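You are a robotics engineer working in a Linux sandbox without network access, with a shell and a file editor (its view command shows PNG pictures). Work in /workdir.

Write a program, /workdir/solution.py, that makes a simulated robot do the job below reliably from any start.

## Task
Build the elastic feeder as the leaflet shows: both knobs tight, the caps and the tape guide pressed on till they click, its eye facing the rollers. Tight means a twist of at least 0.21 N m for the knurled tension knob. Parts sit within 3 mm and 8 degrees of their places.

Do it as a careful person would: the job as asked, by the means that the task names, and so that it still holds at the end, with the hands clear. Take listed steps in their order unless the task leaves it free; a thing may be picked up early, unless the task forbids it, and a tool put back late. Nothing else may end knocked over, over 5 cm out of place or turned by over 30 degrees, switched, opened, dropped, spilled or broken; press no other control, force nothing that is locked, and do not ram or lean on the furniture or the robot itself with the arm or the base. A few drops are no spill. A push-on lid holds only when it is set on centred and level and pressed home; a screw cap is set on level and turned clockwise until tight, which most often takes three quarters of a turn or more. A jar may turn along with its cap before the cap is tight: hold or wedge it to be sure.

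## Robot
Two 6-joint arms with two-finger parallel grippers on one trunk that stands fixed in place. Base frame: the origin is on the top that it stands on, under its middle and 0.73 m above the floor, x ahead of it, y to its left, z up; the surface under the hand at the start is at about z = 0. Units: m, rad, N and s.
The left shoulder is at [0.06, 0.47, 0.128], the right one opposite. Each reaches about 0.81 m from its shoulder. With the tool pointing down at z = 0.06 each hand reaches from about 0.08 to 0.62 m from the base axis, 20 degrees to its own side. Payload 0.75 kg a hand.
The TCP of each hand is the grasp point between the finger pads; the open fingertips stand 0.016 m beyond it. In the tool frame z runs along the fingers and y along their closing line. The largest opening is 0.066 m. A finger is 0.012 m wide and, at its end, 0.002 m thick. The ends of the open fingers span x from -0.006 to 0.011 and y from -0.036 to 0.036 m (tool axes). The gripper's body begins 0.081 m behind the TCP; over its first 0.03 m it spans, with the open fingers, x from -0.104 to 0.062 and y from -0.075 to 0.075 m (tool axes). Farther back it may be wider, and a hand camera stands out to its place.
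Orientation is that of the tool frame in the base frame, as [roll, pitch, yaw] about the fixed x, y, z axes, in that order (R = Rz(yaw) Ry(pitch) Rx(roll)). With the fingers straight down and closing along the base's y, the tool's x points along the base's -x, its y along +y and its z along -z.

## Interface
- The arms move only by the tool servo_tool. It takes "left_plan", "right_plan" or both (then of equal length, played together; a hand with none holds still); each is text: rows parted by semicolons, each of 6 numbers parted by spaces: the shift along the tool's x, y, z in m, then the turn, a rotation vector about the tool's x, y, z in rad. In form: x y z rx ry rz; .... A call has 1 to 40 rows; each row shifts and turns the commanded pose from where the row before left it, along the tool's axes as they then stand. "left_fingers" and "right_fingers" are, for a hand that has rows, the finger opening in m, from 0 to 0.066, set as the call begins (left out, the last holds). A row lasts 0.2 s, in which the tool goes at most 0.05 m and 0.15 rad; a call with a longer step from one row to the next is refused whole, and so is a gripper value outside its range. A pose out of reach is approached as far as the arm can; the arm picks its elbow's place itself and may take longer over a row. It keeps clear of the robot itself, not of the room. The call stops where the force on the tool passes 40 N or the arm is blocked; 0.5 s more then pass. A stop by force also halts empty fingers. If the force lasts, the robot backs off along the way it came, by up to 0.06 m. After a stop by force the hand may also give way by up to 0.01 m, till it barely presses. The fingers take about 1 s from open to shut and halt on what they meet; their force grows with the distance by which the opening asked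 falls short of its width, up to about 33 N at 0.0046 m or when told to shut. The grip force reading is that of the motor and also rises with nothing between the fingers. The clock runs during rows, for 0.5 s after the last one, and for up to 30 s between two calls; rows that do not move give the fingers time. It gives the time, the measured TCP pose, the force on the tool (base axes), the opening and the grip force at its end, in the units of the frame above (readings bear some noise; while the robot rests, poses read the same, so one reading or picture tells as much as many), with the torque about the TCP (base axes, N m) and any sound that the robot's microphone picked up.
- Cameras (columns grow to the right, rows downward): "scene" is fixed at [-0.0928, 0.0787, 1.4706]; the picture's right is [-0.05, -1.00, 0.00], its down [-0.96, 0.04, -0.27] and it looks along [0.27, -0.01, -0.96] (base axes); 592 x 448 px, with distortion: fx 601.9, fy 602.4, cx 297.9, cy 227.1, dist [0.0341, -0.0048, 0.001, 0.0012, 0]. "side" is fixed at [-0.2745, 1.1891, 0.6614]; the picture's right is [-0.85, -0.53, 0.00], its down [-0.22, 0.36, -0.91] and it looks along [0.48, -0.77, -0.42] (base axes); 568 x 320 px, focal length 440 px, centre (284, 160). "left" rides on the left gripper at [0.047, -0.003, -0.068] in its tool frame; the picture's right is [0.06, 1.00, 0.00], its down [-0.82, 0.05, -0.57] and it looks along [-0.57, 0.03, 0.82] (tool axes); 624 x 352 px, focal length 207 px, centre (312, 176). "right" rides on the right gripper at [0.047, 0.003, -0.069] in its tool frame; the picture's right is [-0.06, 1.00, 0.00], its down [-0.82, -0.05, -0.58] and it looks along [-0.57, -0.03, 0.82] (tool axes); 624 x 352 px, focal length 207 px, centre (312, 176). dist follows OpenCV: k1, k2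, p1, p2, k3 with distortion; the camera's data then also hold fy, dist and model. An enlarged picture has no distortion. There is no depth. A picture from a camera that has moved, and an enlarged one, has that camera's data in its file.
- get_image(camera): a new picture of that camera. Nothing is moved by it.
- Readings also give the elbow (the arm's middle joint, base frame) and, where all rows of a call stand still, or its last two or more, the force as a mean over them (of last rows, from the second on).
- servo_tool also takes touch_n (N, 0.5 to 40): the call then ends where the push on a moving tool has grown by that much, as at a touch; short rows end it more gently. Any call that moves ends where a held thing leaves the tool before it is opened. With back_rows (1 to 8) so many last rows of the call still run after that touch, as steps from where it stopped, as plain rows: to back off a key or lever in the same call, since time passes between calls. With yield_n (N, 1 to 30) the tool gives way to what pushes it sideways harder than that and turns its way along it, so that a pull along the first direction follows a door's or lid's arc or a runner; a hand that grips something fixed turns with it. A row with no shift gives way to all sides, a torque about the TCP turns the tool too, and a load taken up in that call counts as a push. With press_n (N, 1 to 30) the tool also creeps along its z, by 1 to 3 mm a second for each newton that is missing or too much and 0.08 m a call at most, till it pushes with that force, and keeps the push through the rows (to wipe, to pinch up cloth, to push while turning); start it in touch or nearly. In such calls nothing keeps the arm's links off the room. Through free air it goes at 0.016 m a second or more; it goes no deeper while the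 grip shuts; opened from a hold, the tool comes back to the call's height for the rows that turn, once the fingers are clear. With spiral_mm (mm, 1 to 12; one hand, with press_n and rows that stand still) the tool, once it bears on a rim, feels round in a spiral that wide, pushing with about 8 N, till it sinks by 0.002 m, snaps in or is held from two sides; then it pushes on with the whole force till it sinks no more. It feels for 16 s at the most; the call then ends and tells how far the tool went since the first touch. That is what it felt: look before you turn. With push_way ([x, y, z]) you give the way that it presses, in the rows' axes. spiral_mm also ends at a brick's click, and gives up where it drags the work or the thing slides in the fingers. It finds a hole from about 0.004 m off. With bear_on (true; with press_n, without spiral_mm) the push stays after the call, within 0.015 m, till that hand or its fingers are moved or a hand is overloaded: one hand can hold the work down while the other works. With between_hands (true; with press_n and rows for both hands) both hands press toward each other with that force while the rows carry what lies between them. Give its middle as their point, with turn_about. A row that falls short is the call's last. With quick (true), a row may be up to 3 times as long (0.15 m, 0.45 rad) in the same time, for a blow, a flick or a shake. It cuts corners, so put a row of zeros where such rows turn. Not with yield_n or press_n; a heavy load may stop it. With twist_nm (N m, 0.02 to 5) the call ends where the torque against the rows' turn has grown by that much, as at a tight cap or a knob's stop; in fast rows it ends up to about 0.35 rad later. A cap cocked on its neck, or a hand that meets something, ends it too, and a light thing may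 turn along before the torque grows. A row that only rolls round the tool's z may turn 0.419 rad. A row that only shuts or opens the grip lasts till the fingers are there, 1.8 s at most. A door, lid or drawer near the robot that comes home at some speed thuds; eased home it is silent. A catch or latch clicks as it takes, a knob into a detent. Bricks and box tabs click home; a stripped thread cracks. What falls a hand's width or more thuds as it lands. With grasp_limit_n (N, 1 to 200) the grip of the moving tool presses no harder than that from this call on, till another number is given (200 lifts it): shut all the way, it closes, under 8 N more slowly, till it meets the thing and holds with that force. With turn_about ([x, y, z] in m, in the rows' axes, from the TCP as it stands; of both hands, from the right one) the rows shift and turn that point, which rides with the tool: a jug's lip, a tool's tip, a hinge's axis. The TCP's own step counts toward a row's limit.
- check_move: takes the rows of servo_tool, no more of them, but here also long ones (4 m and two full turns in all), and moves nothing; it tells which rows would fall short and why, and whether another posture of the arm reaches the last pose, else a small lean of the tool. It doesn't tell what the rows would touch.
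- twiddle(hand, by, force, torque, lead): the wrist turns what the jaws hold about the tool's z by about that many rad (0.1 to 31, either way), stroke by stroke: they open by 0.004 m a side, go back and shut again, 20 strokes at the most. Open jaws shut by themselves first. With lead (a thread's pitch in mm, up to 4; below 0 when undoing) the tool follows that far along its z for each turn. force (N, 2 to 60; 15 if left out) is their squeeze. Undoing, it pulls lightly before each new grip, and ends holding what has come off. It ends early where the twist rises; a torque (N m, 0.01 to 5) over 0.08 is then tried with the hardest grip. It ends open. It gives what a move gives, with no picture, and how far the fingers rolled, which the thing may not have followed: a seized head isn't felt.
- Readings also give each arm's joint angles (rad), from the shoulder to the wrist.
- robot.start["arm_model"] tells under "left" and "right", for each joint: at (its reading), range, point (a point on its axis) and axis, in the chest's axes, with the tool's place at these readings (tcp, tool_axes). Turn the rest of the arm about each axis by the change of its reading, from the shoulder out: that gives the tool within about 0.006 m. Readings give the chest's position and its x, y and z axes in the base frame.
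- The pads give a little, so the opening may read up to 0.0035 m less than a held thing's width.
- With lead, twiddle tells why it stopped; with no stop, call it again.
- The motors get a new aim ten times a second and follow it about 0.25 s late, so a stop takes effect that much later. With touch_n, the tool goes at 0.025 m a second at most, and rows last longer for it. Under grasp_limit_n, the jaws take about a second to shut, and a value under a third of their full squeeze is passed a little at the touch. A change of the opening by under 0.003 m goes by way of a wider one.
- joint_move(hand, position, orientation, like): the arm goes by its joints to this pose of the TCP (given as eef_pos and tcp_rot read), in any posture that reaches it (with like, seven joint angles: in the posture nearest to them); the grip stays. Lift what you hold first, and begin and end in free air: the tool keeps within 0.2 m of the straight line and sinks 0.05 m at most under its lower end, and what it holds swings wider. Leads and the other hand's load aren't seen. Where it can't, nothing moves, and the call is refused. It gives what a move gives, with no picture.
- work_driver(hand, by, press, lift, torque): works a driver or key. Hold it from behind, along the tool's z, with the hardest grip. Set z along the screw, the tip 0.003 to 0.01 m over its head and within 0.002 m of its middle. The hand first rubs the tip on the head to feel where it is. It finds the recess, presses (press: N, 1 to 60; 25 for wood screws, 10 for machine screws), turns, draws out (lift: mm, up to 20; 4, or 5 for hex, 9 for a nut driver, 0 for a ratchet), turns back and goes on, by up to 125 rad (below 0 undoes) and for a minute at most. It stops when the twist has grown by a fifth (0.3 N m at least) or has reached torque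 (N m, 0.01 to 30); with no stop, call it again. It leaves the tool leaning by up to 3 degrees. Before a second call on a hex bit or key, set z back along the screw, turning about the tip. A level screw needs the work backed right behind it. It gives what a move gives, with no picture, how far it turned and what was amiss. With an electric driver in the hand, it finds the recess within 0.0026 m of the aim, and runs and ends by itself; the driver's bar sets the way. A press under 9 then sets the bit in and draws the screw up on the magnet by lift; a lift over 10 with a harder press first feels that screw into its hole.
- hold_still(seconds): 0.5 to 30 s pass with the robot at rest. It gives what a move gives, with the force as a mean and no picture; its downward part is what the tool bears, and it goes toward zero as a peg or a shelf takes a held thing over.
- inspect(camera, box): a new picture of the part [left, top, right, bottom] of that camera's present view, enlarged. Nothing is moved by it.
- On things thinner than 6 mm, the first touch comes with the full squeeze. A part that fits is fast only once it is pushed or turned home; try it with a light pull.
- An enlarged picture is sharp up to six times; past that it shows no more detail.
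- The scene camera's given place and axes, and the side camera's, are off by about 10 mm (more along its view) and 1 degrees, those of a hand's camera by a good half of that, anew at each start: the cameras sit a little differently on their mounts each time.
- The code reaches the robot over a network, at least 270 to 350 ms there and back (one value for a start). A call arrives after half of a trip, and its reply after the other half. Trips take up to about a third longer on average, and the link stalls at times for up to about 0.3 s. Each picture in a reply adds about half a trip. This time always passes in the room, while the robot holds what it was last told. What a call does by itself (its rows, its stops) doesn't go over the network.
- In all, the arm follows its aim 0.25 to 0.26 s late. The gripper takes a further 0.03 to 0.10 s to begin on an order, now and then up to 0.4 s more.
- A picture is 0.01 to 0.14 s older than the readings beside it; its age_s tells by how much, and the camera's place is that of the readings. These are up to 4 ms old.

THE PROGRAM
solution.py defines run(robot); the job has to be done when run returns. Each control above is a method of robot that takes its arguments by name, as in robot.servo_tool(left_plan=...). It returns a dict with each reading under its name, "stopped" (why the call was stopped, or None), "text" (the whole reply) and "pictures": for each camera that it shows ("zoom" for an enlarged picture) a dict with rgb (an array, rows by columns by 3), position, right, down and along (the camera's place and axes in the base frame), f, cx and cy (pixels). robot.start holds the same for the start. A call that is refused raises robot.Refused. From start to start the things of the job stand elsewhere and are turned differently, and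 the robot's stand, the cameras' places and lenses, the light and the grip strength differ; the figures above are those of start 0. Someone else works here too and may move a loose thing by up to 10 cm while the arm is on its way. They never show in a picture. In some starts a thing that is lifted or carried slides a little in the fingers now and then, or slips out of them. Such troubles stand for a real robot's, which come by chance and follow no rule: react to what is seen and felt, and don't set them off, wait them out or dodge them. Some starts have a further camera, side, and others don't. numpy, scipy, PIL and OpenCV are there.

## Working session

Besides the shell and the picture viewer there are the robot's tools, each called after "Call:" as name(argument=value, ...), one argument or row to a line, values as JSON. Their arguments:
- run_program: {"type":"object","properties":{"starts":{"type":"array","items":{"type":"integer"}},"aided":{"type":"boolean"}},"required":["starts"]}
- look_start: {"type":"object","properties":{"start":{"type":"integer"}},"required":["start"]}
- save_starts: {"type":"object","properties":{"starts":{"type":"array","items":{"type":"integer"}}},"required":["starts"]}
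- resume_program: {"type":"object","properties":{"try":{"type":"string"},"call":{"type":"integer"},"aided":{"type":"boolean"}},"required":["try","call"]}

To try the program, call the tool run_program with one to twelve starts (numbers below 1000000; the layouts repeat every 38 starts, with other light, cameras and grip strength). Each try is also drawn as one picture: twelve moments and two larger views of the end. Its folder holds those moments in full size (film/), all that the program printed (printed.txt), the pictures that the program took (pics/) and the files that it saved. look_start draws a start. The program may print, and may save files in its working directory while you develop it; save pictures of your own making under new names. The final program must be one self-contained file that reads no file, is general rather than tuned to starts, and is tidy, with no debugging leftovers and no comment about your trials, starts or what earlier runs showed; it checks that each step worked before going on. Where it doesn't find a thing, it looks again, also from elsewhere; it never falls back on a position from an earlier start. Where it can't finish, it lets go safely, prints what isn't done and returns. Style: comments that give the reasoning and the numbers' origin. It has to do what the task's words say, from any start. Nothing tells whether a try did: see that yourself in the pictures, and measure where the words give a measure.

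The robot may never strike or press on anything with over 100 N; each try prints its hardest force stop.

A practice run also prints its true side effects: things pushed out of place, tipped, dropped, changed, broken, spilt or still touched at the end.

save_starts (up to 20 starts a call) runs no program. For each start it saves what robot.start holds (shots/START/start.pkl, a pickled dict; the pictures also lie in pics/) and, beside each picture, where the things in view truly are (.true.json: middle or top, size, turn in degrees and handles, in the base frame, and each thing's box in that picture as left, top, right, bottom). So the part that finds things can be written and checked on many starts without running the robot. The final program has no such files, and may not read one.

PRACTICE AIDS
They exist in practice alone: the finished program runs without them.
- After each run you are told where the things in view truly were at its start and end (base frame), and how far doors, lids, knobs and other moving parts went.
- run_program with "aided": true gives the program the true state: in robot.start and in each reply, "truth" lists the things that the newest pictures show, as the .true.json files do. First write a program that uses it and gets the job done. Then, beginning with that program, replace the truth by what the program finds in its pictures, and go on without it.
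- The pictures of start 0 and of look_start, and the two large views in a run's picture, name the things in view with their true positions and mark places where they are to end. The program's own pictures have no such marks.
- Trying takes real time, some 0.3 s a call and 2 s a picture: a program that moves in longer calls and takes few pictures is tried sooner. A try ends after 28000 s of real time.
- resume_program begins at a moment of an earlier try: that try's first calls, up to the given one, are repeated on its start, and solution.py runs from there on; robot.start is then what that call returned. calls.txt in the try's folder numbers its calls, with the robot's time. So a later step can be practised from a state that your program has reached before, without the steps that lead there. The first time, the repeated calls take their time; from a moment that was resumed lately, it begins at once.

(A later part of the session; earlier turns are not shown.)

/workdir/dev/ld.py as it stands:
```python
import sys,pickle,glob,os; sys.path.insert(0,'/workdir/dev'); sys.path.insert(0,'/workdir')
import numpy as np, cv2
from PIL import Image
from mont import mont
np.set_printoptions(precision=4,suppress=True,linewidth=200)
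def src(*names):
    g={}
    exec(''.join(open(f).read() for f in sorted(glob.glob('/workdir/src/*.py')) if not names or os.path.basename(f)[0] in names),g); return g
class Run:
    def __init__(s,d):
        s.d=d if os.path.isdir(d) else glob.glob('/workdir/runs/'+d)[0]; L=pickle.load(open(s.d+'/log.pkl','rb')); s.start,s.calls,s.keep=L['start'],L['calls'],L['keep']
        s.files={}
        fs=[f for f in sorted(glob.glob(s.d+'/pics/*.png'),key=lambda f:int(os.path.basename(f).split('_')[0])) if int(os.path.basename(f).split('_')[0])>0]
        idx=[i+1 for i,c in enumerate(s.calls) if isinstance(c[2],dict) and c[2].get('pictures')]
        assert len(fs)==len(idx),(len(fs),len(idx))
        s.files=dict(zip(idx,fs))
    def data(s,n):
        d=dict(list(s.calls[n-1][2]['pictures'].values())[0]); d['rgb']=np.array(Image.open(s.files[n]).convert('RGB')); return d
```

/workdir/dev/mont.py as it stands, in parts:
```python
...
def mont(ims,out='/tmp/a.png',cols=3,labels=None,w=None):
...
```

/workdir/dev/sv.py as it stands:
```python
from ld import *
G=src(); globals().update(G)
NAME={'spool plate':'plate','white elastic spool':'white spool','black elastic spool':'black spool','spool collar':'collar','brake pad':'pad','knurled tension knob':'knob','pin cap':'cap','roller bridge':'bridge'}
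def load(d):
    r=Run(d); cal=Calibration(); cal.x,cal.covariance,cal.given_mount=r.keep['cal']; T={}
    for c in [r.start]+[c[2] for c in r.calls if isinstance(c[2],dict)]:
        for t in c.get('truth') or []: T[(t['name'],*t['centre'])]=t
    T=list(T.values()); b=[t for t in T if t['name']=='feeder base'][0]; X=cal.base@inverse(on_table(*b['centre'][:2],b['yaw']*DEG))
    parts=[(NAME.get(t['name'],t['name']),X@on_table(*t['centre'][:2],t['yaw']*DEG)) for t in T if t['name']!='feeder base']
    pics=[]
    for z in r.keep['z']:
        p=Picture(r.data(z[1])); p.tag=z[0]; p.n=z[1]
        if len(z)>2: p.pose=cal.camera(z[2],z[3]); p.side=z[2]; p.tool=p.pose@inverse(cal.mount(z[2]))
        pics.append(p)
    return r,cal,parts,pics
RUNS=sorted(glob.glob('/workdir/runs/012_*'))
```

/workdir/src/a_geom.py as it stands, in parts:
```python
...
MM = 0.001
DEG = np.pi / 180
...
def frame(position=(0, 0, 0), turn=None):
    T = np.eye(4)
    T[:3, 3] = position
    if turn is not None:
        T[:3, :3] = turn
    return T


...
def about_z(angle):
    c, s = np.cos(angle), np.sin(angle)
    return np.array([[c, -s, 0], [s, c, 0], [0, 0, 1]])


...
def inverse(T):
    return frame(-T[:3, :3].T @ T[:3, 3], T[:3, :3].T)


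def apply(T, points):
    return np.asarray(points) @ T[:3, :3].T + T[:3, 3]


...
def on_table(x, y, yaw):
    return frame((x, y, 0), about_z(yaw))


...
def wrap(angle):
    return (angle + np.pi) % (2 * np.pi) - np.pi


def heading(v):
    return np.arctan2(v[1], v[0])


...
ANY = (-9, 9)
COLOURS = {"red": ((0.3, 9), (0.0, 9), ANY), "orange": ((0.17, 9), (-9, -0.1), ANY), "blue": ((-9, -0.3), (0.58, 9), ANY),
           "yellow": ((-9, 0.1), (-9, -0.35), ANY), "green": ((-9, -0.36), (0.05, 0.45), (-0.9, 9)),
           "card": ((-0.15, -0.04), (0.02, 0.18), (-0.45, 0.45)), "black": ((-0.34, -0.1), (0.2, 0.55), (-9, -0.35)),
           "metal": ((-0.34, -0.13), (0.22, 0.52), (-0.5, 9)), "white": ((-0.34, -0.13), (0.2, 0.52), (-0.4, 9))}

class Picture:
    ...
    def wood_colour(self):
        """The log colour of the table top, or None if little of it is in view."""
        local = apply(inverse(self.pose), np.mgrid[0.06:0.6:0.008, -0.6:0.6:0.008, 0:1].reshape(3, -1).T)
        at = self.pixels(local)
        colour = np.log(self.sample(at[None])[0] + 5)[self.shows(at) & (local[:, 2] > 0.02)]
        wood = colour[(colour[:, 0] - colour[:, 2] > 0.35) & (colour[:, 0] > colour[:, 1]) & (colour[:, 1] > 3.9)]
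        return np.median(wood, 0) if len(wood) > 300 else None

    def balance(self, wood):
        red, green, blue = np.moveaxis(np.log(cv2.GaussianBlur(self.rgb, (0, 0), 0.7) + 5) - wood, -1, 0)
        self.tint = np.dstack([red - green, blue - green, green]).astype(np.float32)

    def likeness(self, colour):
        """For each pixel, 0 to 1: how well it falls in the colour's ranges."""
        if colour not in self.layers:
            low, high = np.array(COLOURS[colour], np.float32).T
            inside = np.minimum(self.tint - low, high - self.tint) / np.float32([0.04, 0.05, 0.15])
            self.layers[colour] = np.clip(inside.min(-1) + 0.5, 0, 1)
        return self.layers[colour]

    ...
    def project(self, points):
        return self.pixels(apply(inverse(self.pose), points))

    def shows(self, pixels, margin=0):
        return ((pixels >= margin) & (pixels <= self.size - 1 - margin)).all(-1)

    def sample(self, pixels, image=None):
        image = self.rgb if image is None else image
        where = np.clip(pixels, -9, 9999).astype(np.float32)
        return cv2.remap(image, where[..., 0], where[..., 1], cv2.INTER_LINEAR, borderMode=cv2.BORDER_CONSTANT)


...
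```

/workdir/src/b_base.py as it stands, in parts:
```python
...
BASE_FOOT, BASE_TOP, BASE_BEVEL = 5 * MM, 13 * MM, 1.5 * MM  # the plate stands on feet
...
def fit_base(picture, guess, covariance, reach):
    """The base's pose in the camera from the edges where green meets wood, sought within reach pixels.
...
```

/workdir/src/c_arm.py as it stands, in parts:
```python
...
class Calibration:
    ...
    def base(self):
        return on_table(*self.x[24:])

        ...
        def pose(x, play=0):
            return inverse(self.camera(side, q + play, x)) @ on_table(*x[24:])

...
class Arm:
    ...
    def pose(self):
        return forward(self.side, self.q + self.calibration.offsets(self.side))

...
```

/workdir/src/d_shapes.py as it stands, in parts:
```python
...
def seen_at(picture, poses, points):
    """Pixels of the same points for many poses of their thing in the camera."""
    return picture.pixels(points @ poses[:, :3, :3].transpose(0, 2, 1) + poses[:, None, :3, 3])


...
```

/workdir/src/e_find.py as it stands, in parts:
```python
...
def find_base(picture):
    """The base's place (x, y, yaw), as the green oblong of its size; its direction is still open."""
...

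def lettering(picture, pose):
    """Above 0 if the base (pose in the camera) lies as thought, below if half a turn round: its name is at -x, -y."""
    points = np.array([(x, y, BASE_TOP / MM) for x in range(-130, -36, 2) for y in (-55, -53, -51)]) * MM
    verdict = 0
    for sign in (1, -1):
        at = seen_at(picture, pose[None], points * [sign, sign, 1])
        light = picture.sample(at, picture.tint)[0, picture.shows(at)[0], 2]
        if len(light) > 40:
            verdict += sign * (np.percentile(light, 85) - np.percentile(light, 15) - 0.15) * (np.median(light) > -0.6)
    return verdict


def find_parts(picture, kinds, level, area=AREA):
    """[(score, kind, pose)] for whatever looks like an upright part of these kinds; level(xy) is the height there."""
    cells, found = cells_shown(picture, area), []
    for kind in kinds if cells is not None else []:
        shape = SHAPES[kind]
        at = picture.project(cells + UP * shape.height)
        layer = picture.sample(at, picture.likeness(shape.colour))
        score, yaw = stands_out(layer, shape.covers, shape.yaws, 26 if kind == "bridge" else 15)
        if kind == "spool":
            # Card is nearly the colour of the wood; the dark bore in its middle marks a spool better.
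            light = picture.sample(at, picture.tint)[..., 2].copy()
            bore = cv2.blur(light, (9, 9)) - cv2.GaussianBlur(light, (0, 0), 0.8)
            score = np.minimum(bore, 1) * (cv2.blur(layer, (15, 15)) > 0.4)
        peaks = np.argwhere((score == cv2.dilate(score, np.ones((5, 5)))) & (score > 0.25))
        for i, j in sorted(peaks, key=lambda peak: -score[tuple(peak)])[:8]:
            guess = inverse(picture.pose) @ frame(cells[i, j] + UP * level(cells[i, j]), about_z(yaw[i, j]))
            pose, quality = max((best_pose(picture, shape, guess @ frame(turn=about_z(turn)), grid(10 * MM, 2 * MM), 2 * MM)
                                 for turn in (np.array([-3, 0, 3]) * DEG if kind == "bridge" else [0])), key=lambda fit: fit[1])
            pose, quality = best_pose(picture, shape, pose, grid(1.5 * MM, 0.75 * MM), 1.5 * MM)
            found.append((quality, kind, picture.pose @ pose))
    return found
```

View /tmp/a.png

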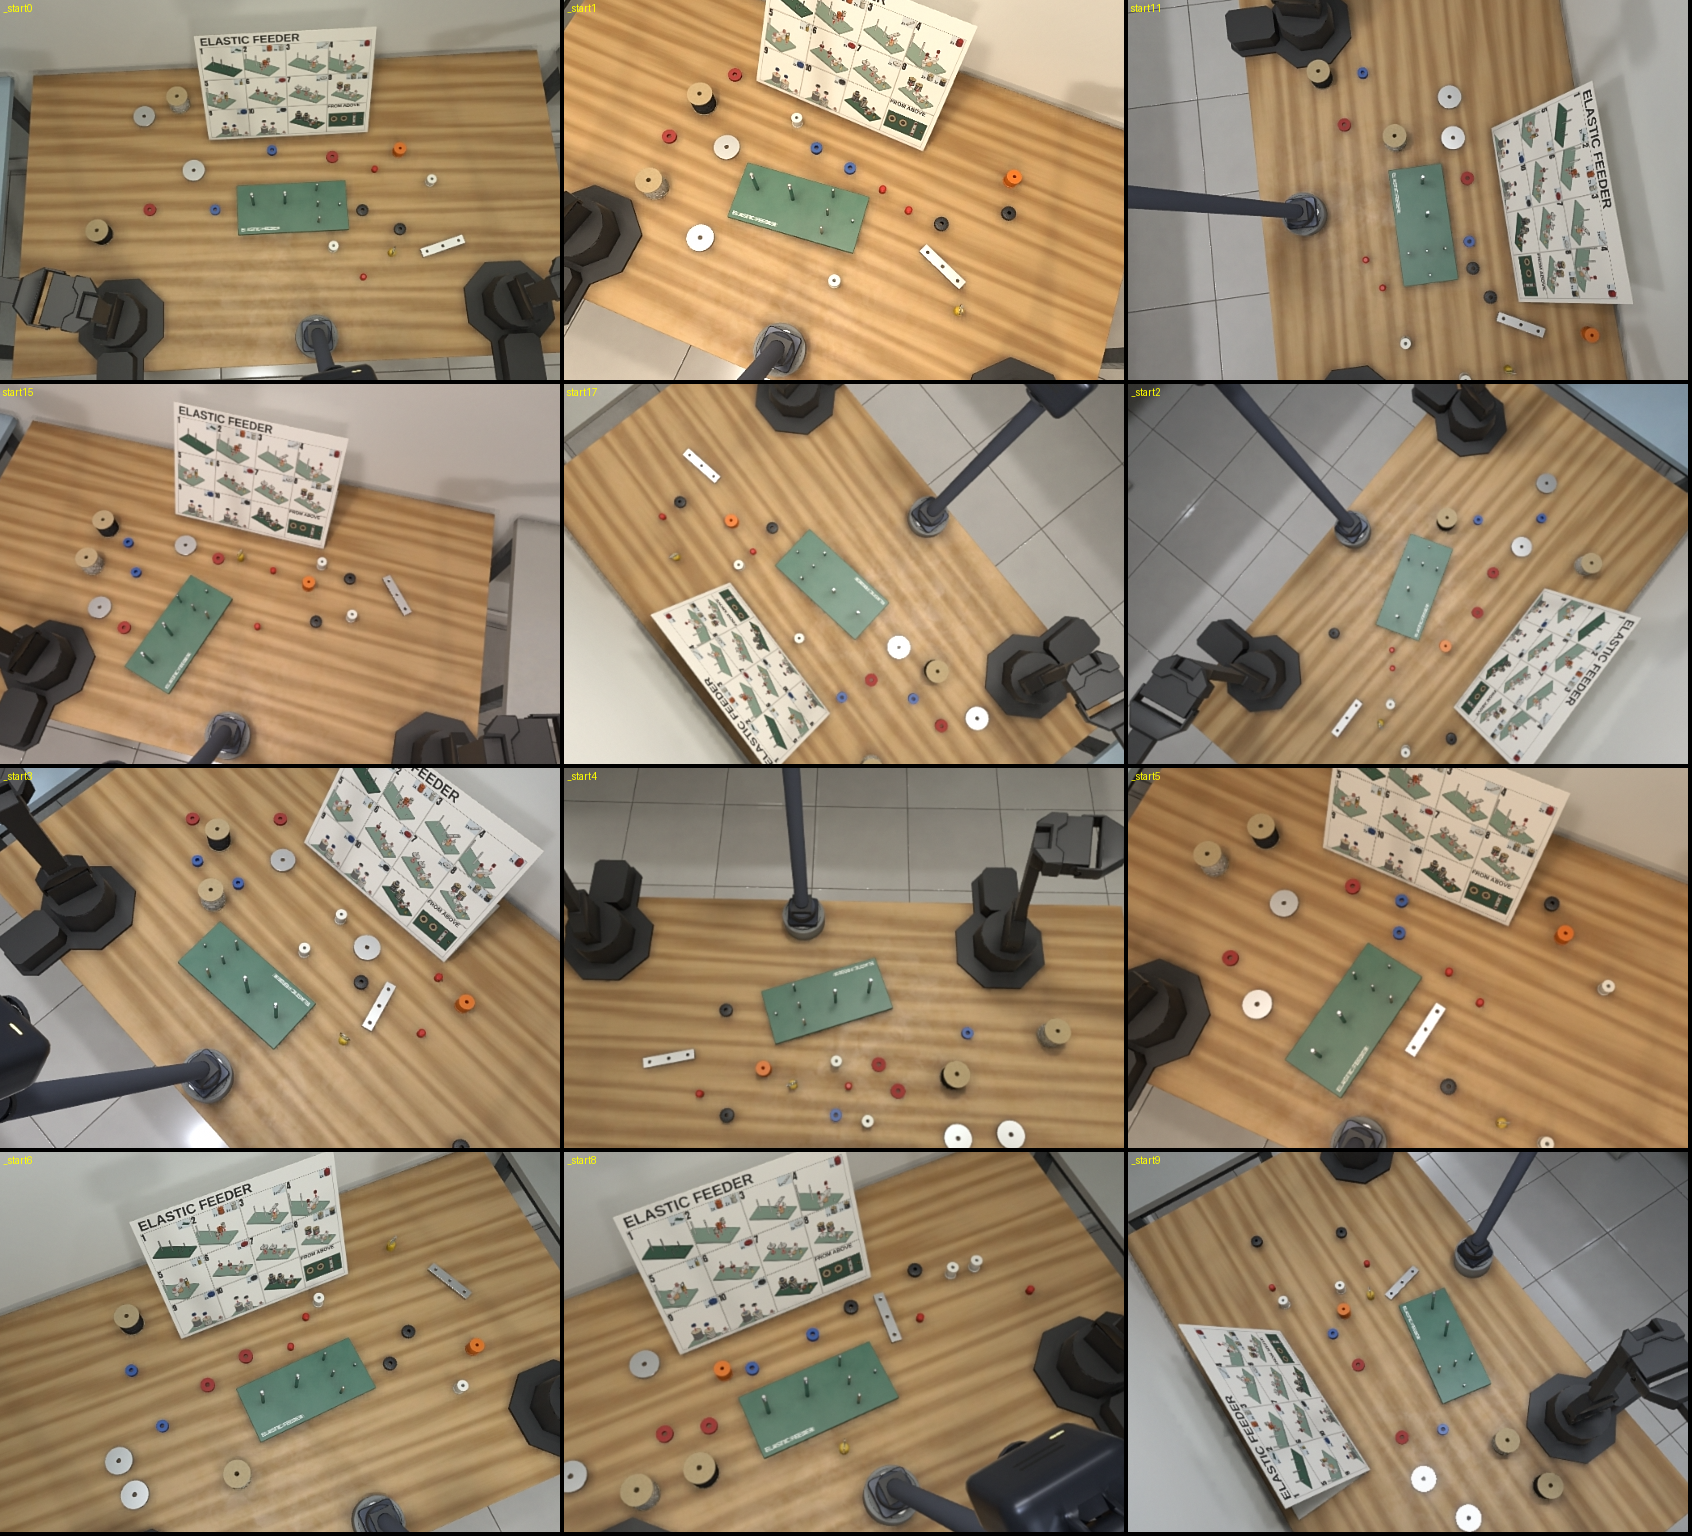

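```bash
cd /workdir && python - <<'E'
import re
s=open('src/a_geom.py').read()
s=s.replace('"green": ((-9, -0.36), (0.05, 0.45), (-0.9, 9))','"green": ((-9, -0.27), (0.05, 0.32), (-0.9, 9))')
open('src/a_geom.py','w').write(s)
E
cd dev && cat > b2.py <<'E'
from sv import *
from scipy.optimize import least_squares
C={'0':[(194,36),(377,27),(368,131),(208,139)],'15':[(174,18),(348,53),(325,164),(175,130)],'6':[(129,70),(333,1),(349,121),(181,186)],'11':[(464,81),(505,303),(391,302),(363,129)]}
for k,c in C.items():
    r,cal,parts,pics=load('012_start'+k); sc=pics[0]; sc.balance(sc.wood_colour())
    P=fit_base(sc,inverse(sc.pose)@cal.base,np.diag([.02,.02,.03,.02,.02,.05])**2,30)[0]; sc.pose=cal.base@inverse(P)
    def f(p):
        x,y,a,w,d,h=p; return (sc.project(apply(on_table(x,y,a),[[d,w,h],[d,-w,h],[0,-w,0],[0,w,0]]))-(np.array(c)+20)).ravel()
    s=least_squares(f,[.55,0,0,.2,.1,.2]); print(k,s.x,abs(s.fun).max())
ims=[]
for k in ('0','4','9','15'):
    r,cal,parts,pics=load('012_start'+k); ims+=[p.rgb.astype(np.uint8) for p in pics if p.tag=='leaf']
mont(ims,cols=2)
E
python b2.py; ls ../shots | head -30; ls ../shots/1/ ../shots/1/pics
```

```text
0 [0.5219 0.0368 0.0007 0.2131 0.1526 0.2519] 0.2205456950329392
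15 [ 0.5277  0.0963 -0.0004  0.2126  0.1582  0.2537] 0.7570552804337467
6 [ 0.5313  0.0221 -0.0087  0.2134  0.1563  0.2463] 0.962985176401105
11 [ 0.4676 -0.0595  0.0053  0.2103  0.1487  0.2607] 0.5125325773695408
0
1
10
11
12
13
14
15
16
17
18
19
2
3
4
5
6
7
8
9
../shots/1/:
pics
start.pkl

../shots/1/pics:
000_left.json
000_left.png
000_left.true.json
000_right.json
000_right.png
000_right.true.json
000_scene.json
000_scene.png
000_scene.true.json
000_side.json
000_side.png
000_side.true.json
```

View /tmp/a.png

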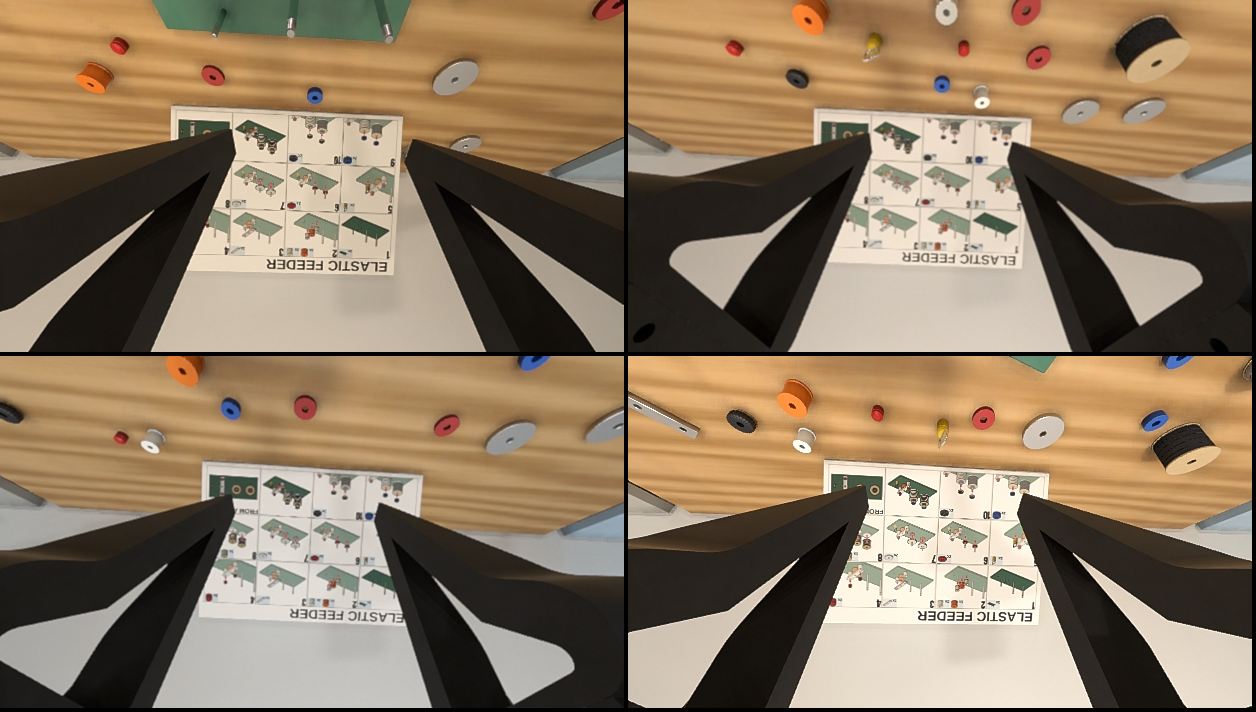

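```bash
cd /workdir && python - <<'E'
s=open('src/a_geom.py').read()
s=s.replace('''"white": ((-0.34, -0.13), (0.2, 0.52), (-0.4, 9))}''','''"white": ((-0.34, -0.13), (0.2, 0.52), (-0.4, 9)),
           "wood": ((-0.09, 0.15), (-0.3, 0.13), (-1.0, 0.5)), "not wood": (ANY, (0.13, 9), (-0.9, 9))}''')
open('src/a_geom.py','w').write(s)
s=open('src/e_find.py').read()
a=s.index('def lettering'); b=s.index('def find_parts')
s=s[:a]+'''def lettering(picture, pose):
    """Above 0 if the base (pose in the camera) lies as thought, below if half a turn round: its name is at -x, -y."""
    points = np.array([(x, y, BASE_TOP / MM) for y in (-55, -53, -51, -45, -43, -41) for x in range(-130, -36, 2)]) * MM
    verdict = 0
    for sign in (1, -1):
        at = seen_at(picture, pose[None], points * [sign, sign, 1])
        name, beside = picture.sample(at, picture.tint)[0, :, 2].reshape(2, -1)
        clear = picture.shows(at).reshape(2, -1).all(0) & (picture.sample(at, picture.likeness("green")).reshape(2, -1)[1] > 0.5)
        verdict += sign * np.clip(name - beside, -0.2, 0.5) @ clear / len(clear)
    return verdict


# The leaflet is an A3 card that leans back: how far its top is behind its lower edge, half its width, its height.
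LEAFLET = np.array([0.153, 0.2125, 0.255])


def find_leaflet(pictures):
    """The frame at the middle of the leaflet's lower edge, from where card meets wood there and up its sides."""
    marks = [((0.03, across, 0.03), (-0.06, across, 0)) for across in np.linspace(-0.95, 0.95, 14)]
    marks += [((up, 0.97 * sign, up), (up, 1.04 * sign, up)) for up in np.linspace(0.03, 0.3, 6) for sign in (-1, 1)]
    card, beside = np.array(marks).transpose(1, 0, 2) * LEAFLET
    places = np.array([on_table(x, y, yaw) for x in np.arange(0.35, 0.7, 0.01) for y in np.arange(-0.36, 0.36, 0.01)
                       for yaw in np.arange(-9, 10, 3) * DEG])
    score = 0
    for picture in pictures:
        poses = inverse(picture.pose) @ places
        score += (picture.sample(seen_at(picture, poses, card), picture.likeness("not wood"))
                  * picture.sample(seen_at(picture, poses, beside), picture.likeness("wood"))).mean(1)
    return places[np.argmax(score)] if score.max() > 0.6 else None


'''+s[b:]
open('src/e_find.py','w').write(s)
E
cd dev && cat > b3.py <<'E'
from sv import *
import time
ims=[]
for d in RUNS:
    r,cal,parts,pics=load(d); sc=pics[0]; wood=sc.wood_colour(); sc.balance(wood)
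    b=find_base(sc); f=fit_base(sc,inverse(sc.pose)@on_table(*b),np.diag([.02,.02,.03,.02,.02,.05])**2,14); v=lettering(sc,f[0])
    print(d[-7:],'letter %.2f'%v,'ok' if (v>0)==(abs(wrap(b[2]-cal.x[26]))<1) else 'WRONG',end='; ')
    P=f[0] if v>0 else f[0]@frame(turn=about_z(np.pi)); sc.pose=cal.base@inverse(P)
    H=[p for p in pics if p.tag=='hand']; H=H[:5]+H[8:13]
    for p in H: p.balance(p.wood_colour())
    print([round(float(lettering(p,inverse(p.pose)@cal.base)),2) for p in H[::2]],end=' ')
    t=time.time()
    for S in ([sc],H,[sc]+H):
        L=find_leaflet(S); print(None if L is None else (L[:2,3].round(2).tolist(),round(heading(L[:3,0])/DEG)),end=' ')
    print(round(time.time()-t,1))
E
python b3.py
```

```text
_start0 letter -0.32 ok; [0.34, 0.32, 0.44, 0.1, 0.35] ([0.52, 0.04], 0) ([0.52, 0.04], 0) ([0.52, 0.04], 0) 5.4
_start1 letter -0.32 ok; [0.34, 0.33, 0.41, 0.02, 0.31] ([0.53, 0.09], -3) ([0.52, 0.09], -3) ([0.52, 0.09], -3) 3.3
start11 letter -0.31 ok; [0.31, 0.23, 0.37, 0.06, 0.39] ([0.47, -0.06], 0) ([0.46, -0.06], 0) ([0.46, -0.06], 0) 3.5
start15 letter -0.30 ok; [0.35, 0.36, 0.06, 0.33, -0.02] ([0.53, 0.1], 0) ([0.52, 0.1], 0) ([0.52, 0.1], 0) 2.6
start17 letter -0.22 ok; [0.3, 0.21, 0.28, 0.1, 0.33] ([0.5, 0.02], 0) ([0.5, 0.02], 0) ([0.5, 0.02], 0) 2.5
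_start2 letter 0.17 ok; [0.32, 0.38, 0.31, 0.04, 0.06] ([0.53, 0.0], 0) ([0.53, 0.0], 0) ([0.53, 0.0], 0) 2.8
_start3 letter 0.29 ok; [0.33, 0.37, 0.36, 0.17, -0.14] ([0.52, 0.04], 0) ([0.52, 0.04], 0) ([0.52, 0.04], 0) 2.7
_start4 letter -0.24 ok; [0.35, 0.31, 0.37, 0.07, 0.39] ([0.53, 0.06], 0) ([0.52, 0.06], 0) ([0.53, 0.06], 0) 2.3
_start5 letter -0.24 ok; [0.24, 0.4, 0.33, 0.33, -0.02] ([0.51, 0.12], 0) ([0.51, 0.12], 0) ([0.51, 0.12], 0) 2.7
_start6 letter -0.29 ok; [0.37, 0.35, 0.45, 0.03, 0.35] ([0.53, 0.02], 0) ([0.53, 0.02], 0) ([0.53, 0.02], 0) 2.9
_start8 letter -0.33 ok; [0.31, 0.23, 0.41, -0.03, 0.4] ([0.43, 0.03], 0) ([0.42, 0.04], 0) ([0.42, 0.04], 0) 2.6
_start9 letter 0.33 ok; [0.36, 0.35, 0.28, 0.23, -0.11] ([0.53, 0.09], 0) ([0.52, 0.09], 0) ([0.53, 0.09], 0) 2.6
```

```bash
cd /workdir/dev && python a11.py
```

```text
_start0 letter -0.32 ok; 
_start1 letter -0.32 ok; 
start11 letter -0.31 ok; 
start15 letter -0.30 ok; 
start17 letter -0.22 ok; 
_start2 letter 0.17 ok; 
_start3 letter 0.29 ok; 
_start4 letter -0.24 ok; 
_start5 letter -0.24 ok; 
_start6 letter -0.29 ok; 
_start8 letter -0.33 ok; 
_start9 letter 0.33 ok; 
hand bridge 12 [0.48 0.61 0.9  0.93] err [1.9 6.7] FP [(0.57, '_start5', 48, [0.52, -0.05]), (0.54, '_start8', 42, [0.61, 0.35])]
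hand cap 12 [0.84 0.84 0.87 0.89] err [2.6 5.1] FP [(0.75, 'start11', 45, [0.79, 0.28]), (0.69, '_start8', 19, [0.75, 0.06])]
hand cap? 118 [0.46 0.54 0.8  0.86] err [0. 0.] FP []
hand collar 24 [0.85 0.87 0.89 0.9 ] err [1.7 8.1] FP [(0.69, 'start17', 19, [0.68, 0.15]), (0.68, 'start17', 42, [0.68, 0.22])]
hand guide? 118 [0.23 0.42 0.61 0.71] err [0. 0.] FP []
hand knob 24 [0.6  0.74 0.86 0.88] err [2.1 6.5] FP [(0.69, 'start17', 23, [0.69, 0.02]), (0.69, 'start11', 20, [0.64, -0.08])]
hand large roller 12 [0.83 0.83 0.85 0.87] err [3.8 8.3] FP [(0.55, 'start15', 25, [0.37, -0.04]), (0.53, 'start17', 17, [0.38, -0.27])]
hand pad 24 [0.82 0.86 0.87 0.89] err [1.4 5.7] FP [(0.52, 'start11', 45, [0.79, 0.27]), (0.51, 'start17', 23, [0.53, -0.44])]
hand plate 24 [0.79 0.85 0.89 0.91] err [2.2 7. ] FP [(0.57, '_start4', 49, [0.56, -0.13]), (0.53, '_start9', 31, [0.56, 0.12])]
hand small roller 24 [0.68 0.85 0.87 0.89] err [2.5 6. ] FP [(0.74, '_start5', 38, [0.2, -0.02]), (0.71, '_start5', 38, [0.28, -0.03])]
hand spool 24 [0.35 0.74 0.81 0.84] err [1.5 6.4] FP [(0.46, '_start2', 21, [0.19, 0.16]), (0.44, '_start6', 44, [0.61, 0.3])]
tile bridge 12 [0.86 0.87 0.92 0.93] err [1.2 3.8] FP [(0.49, '_start1', 10, [0.53, -0.07]), (0.48, '_start1', 9, [0.53, -0.07])]
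tile cap 12 [0.83 0.85 0.87 0.88] err [1.  1.7] FP [(0.82, '_start5', 12, [0.79, -0.08]), (0.8, '_start8', 9, [0.73, -0.24])]
tile cap? 32 [0.44 0.51 0.84 0.89] err [0. 0.] FP []
tile collar 24 [0.83 0.85 0.86 0.87] err [1.3 3.1] FP [(0.46, '_start3', 12, [0.61, 0.17]), (0.46, '_start3', 12, [0.61, 0.17])]
tile guide? 29 [0.32 0.33 0.58 0.72] err [0. 0.] FP []
tile knob 24 [0.79 0.83 0.85 0.86] err [1.4 2.6] FP [(0.5, '_start9', 6, [0.29, -0.61]), (0.5, '_start9', 6, [0.29, -0.61])]
tile large roller 12 [0.75 0.83 0.84 0.84] err [1.1 2.7] FP []
tile pad 24 [0.61 0.63 0.72 0.85] err [2.8 4.1] FP [(0.38, '_start8', 9, [0.74, -0.23]), (0.38, '_start8', 9, [0.74, -0.23])]
tile plate 24 [0.84 0.86 0.89 0.9 ] err [1.5 3.9] FP [(0.47, '_start1', 12, [0.54, -0.1]), (0.46, '_start5', 12, [0.59, 0.0])]
tile small roller 24 [0.85 0.86 0.88 0.89] err [1.5 3.2] FP [(0.72, '_start2', 11, [0.32, -0.37]), (0.72, '_start2', 8, [0.32, -0.37])]
tile spool 24 [0.72 0.75 0.79 0.83] err [2.1 3. ] FP [(0.37, '_start2', 10, [0.18, 0.16]), (0.37, '_start2', 9, [0.18, 0.16])]
486.422025680542
```

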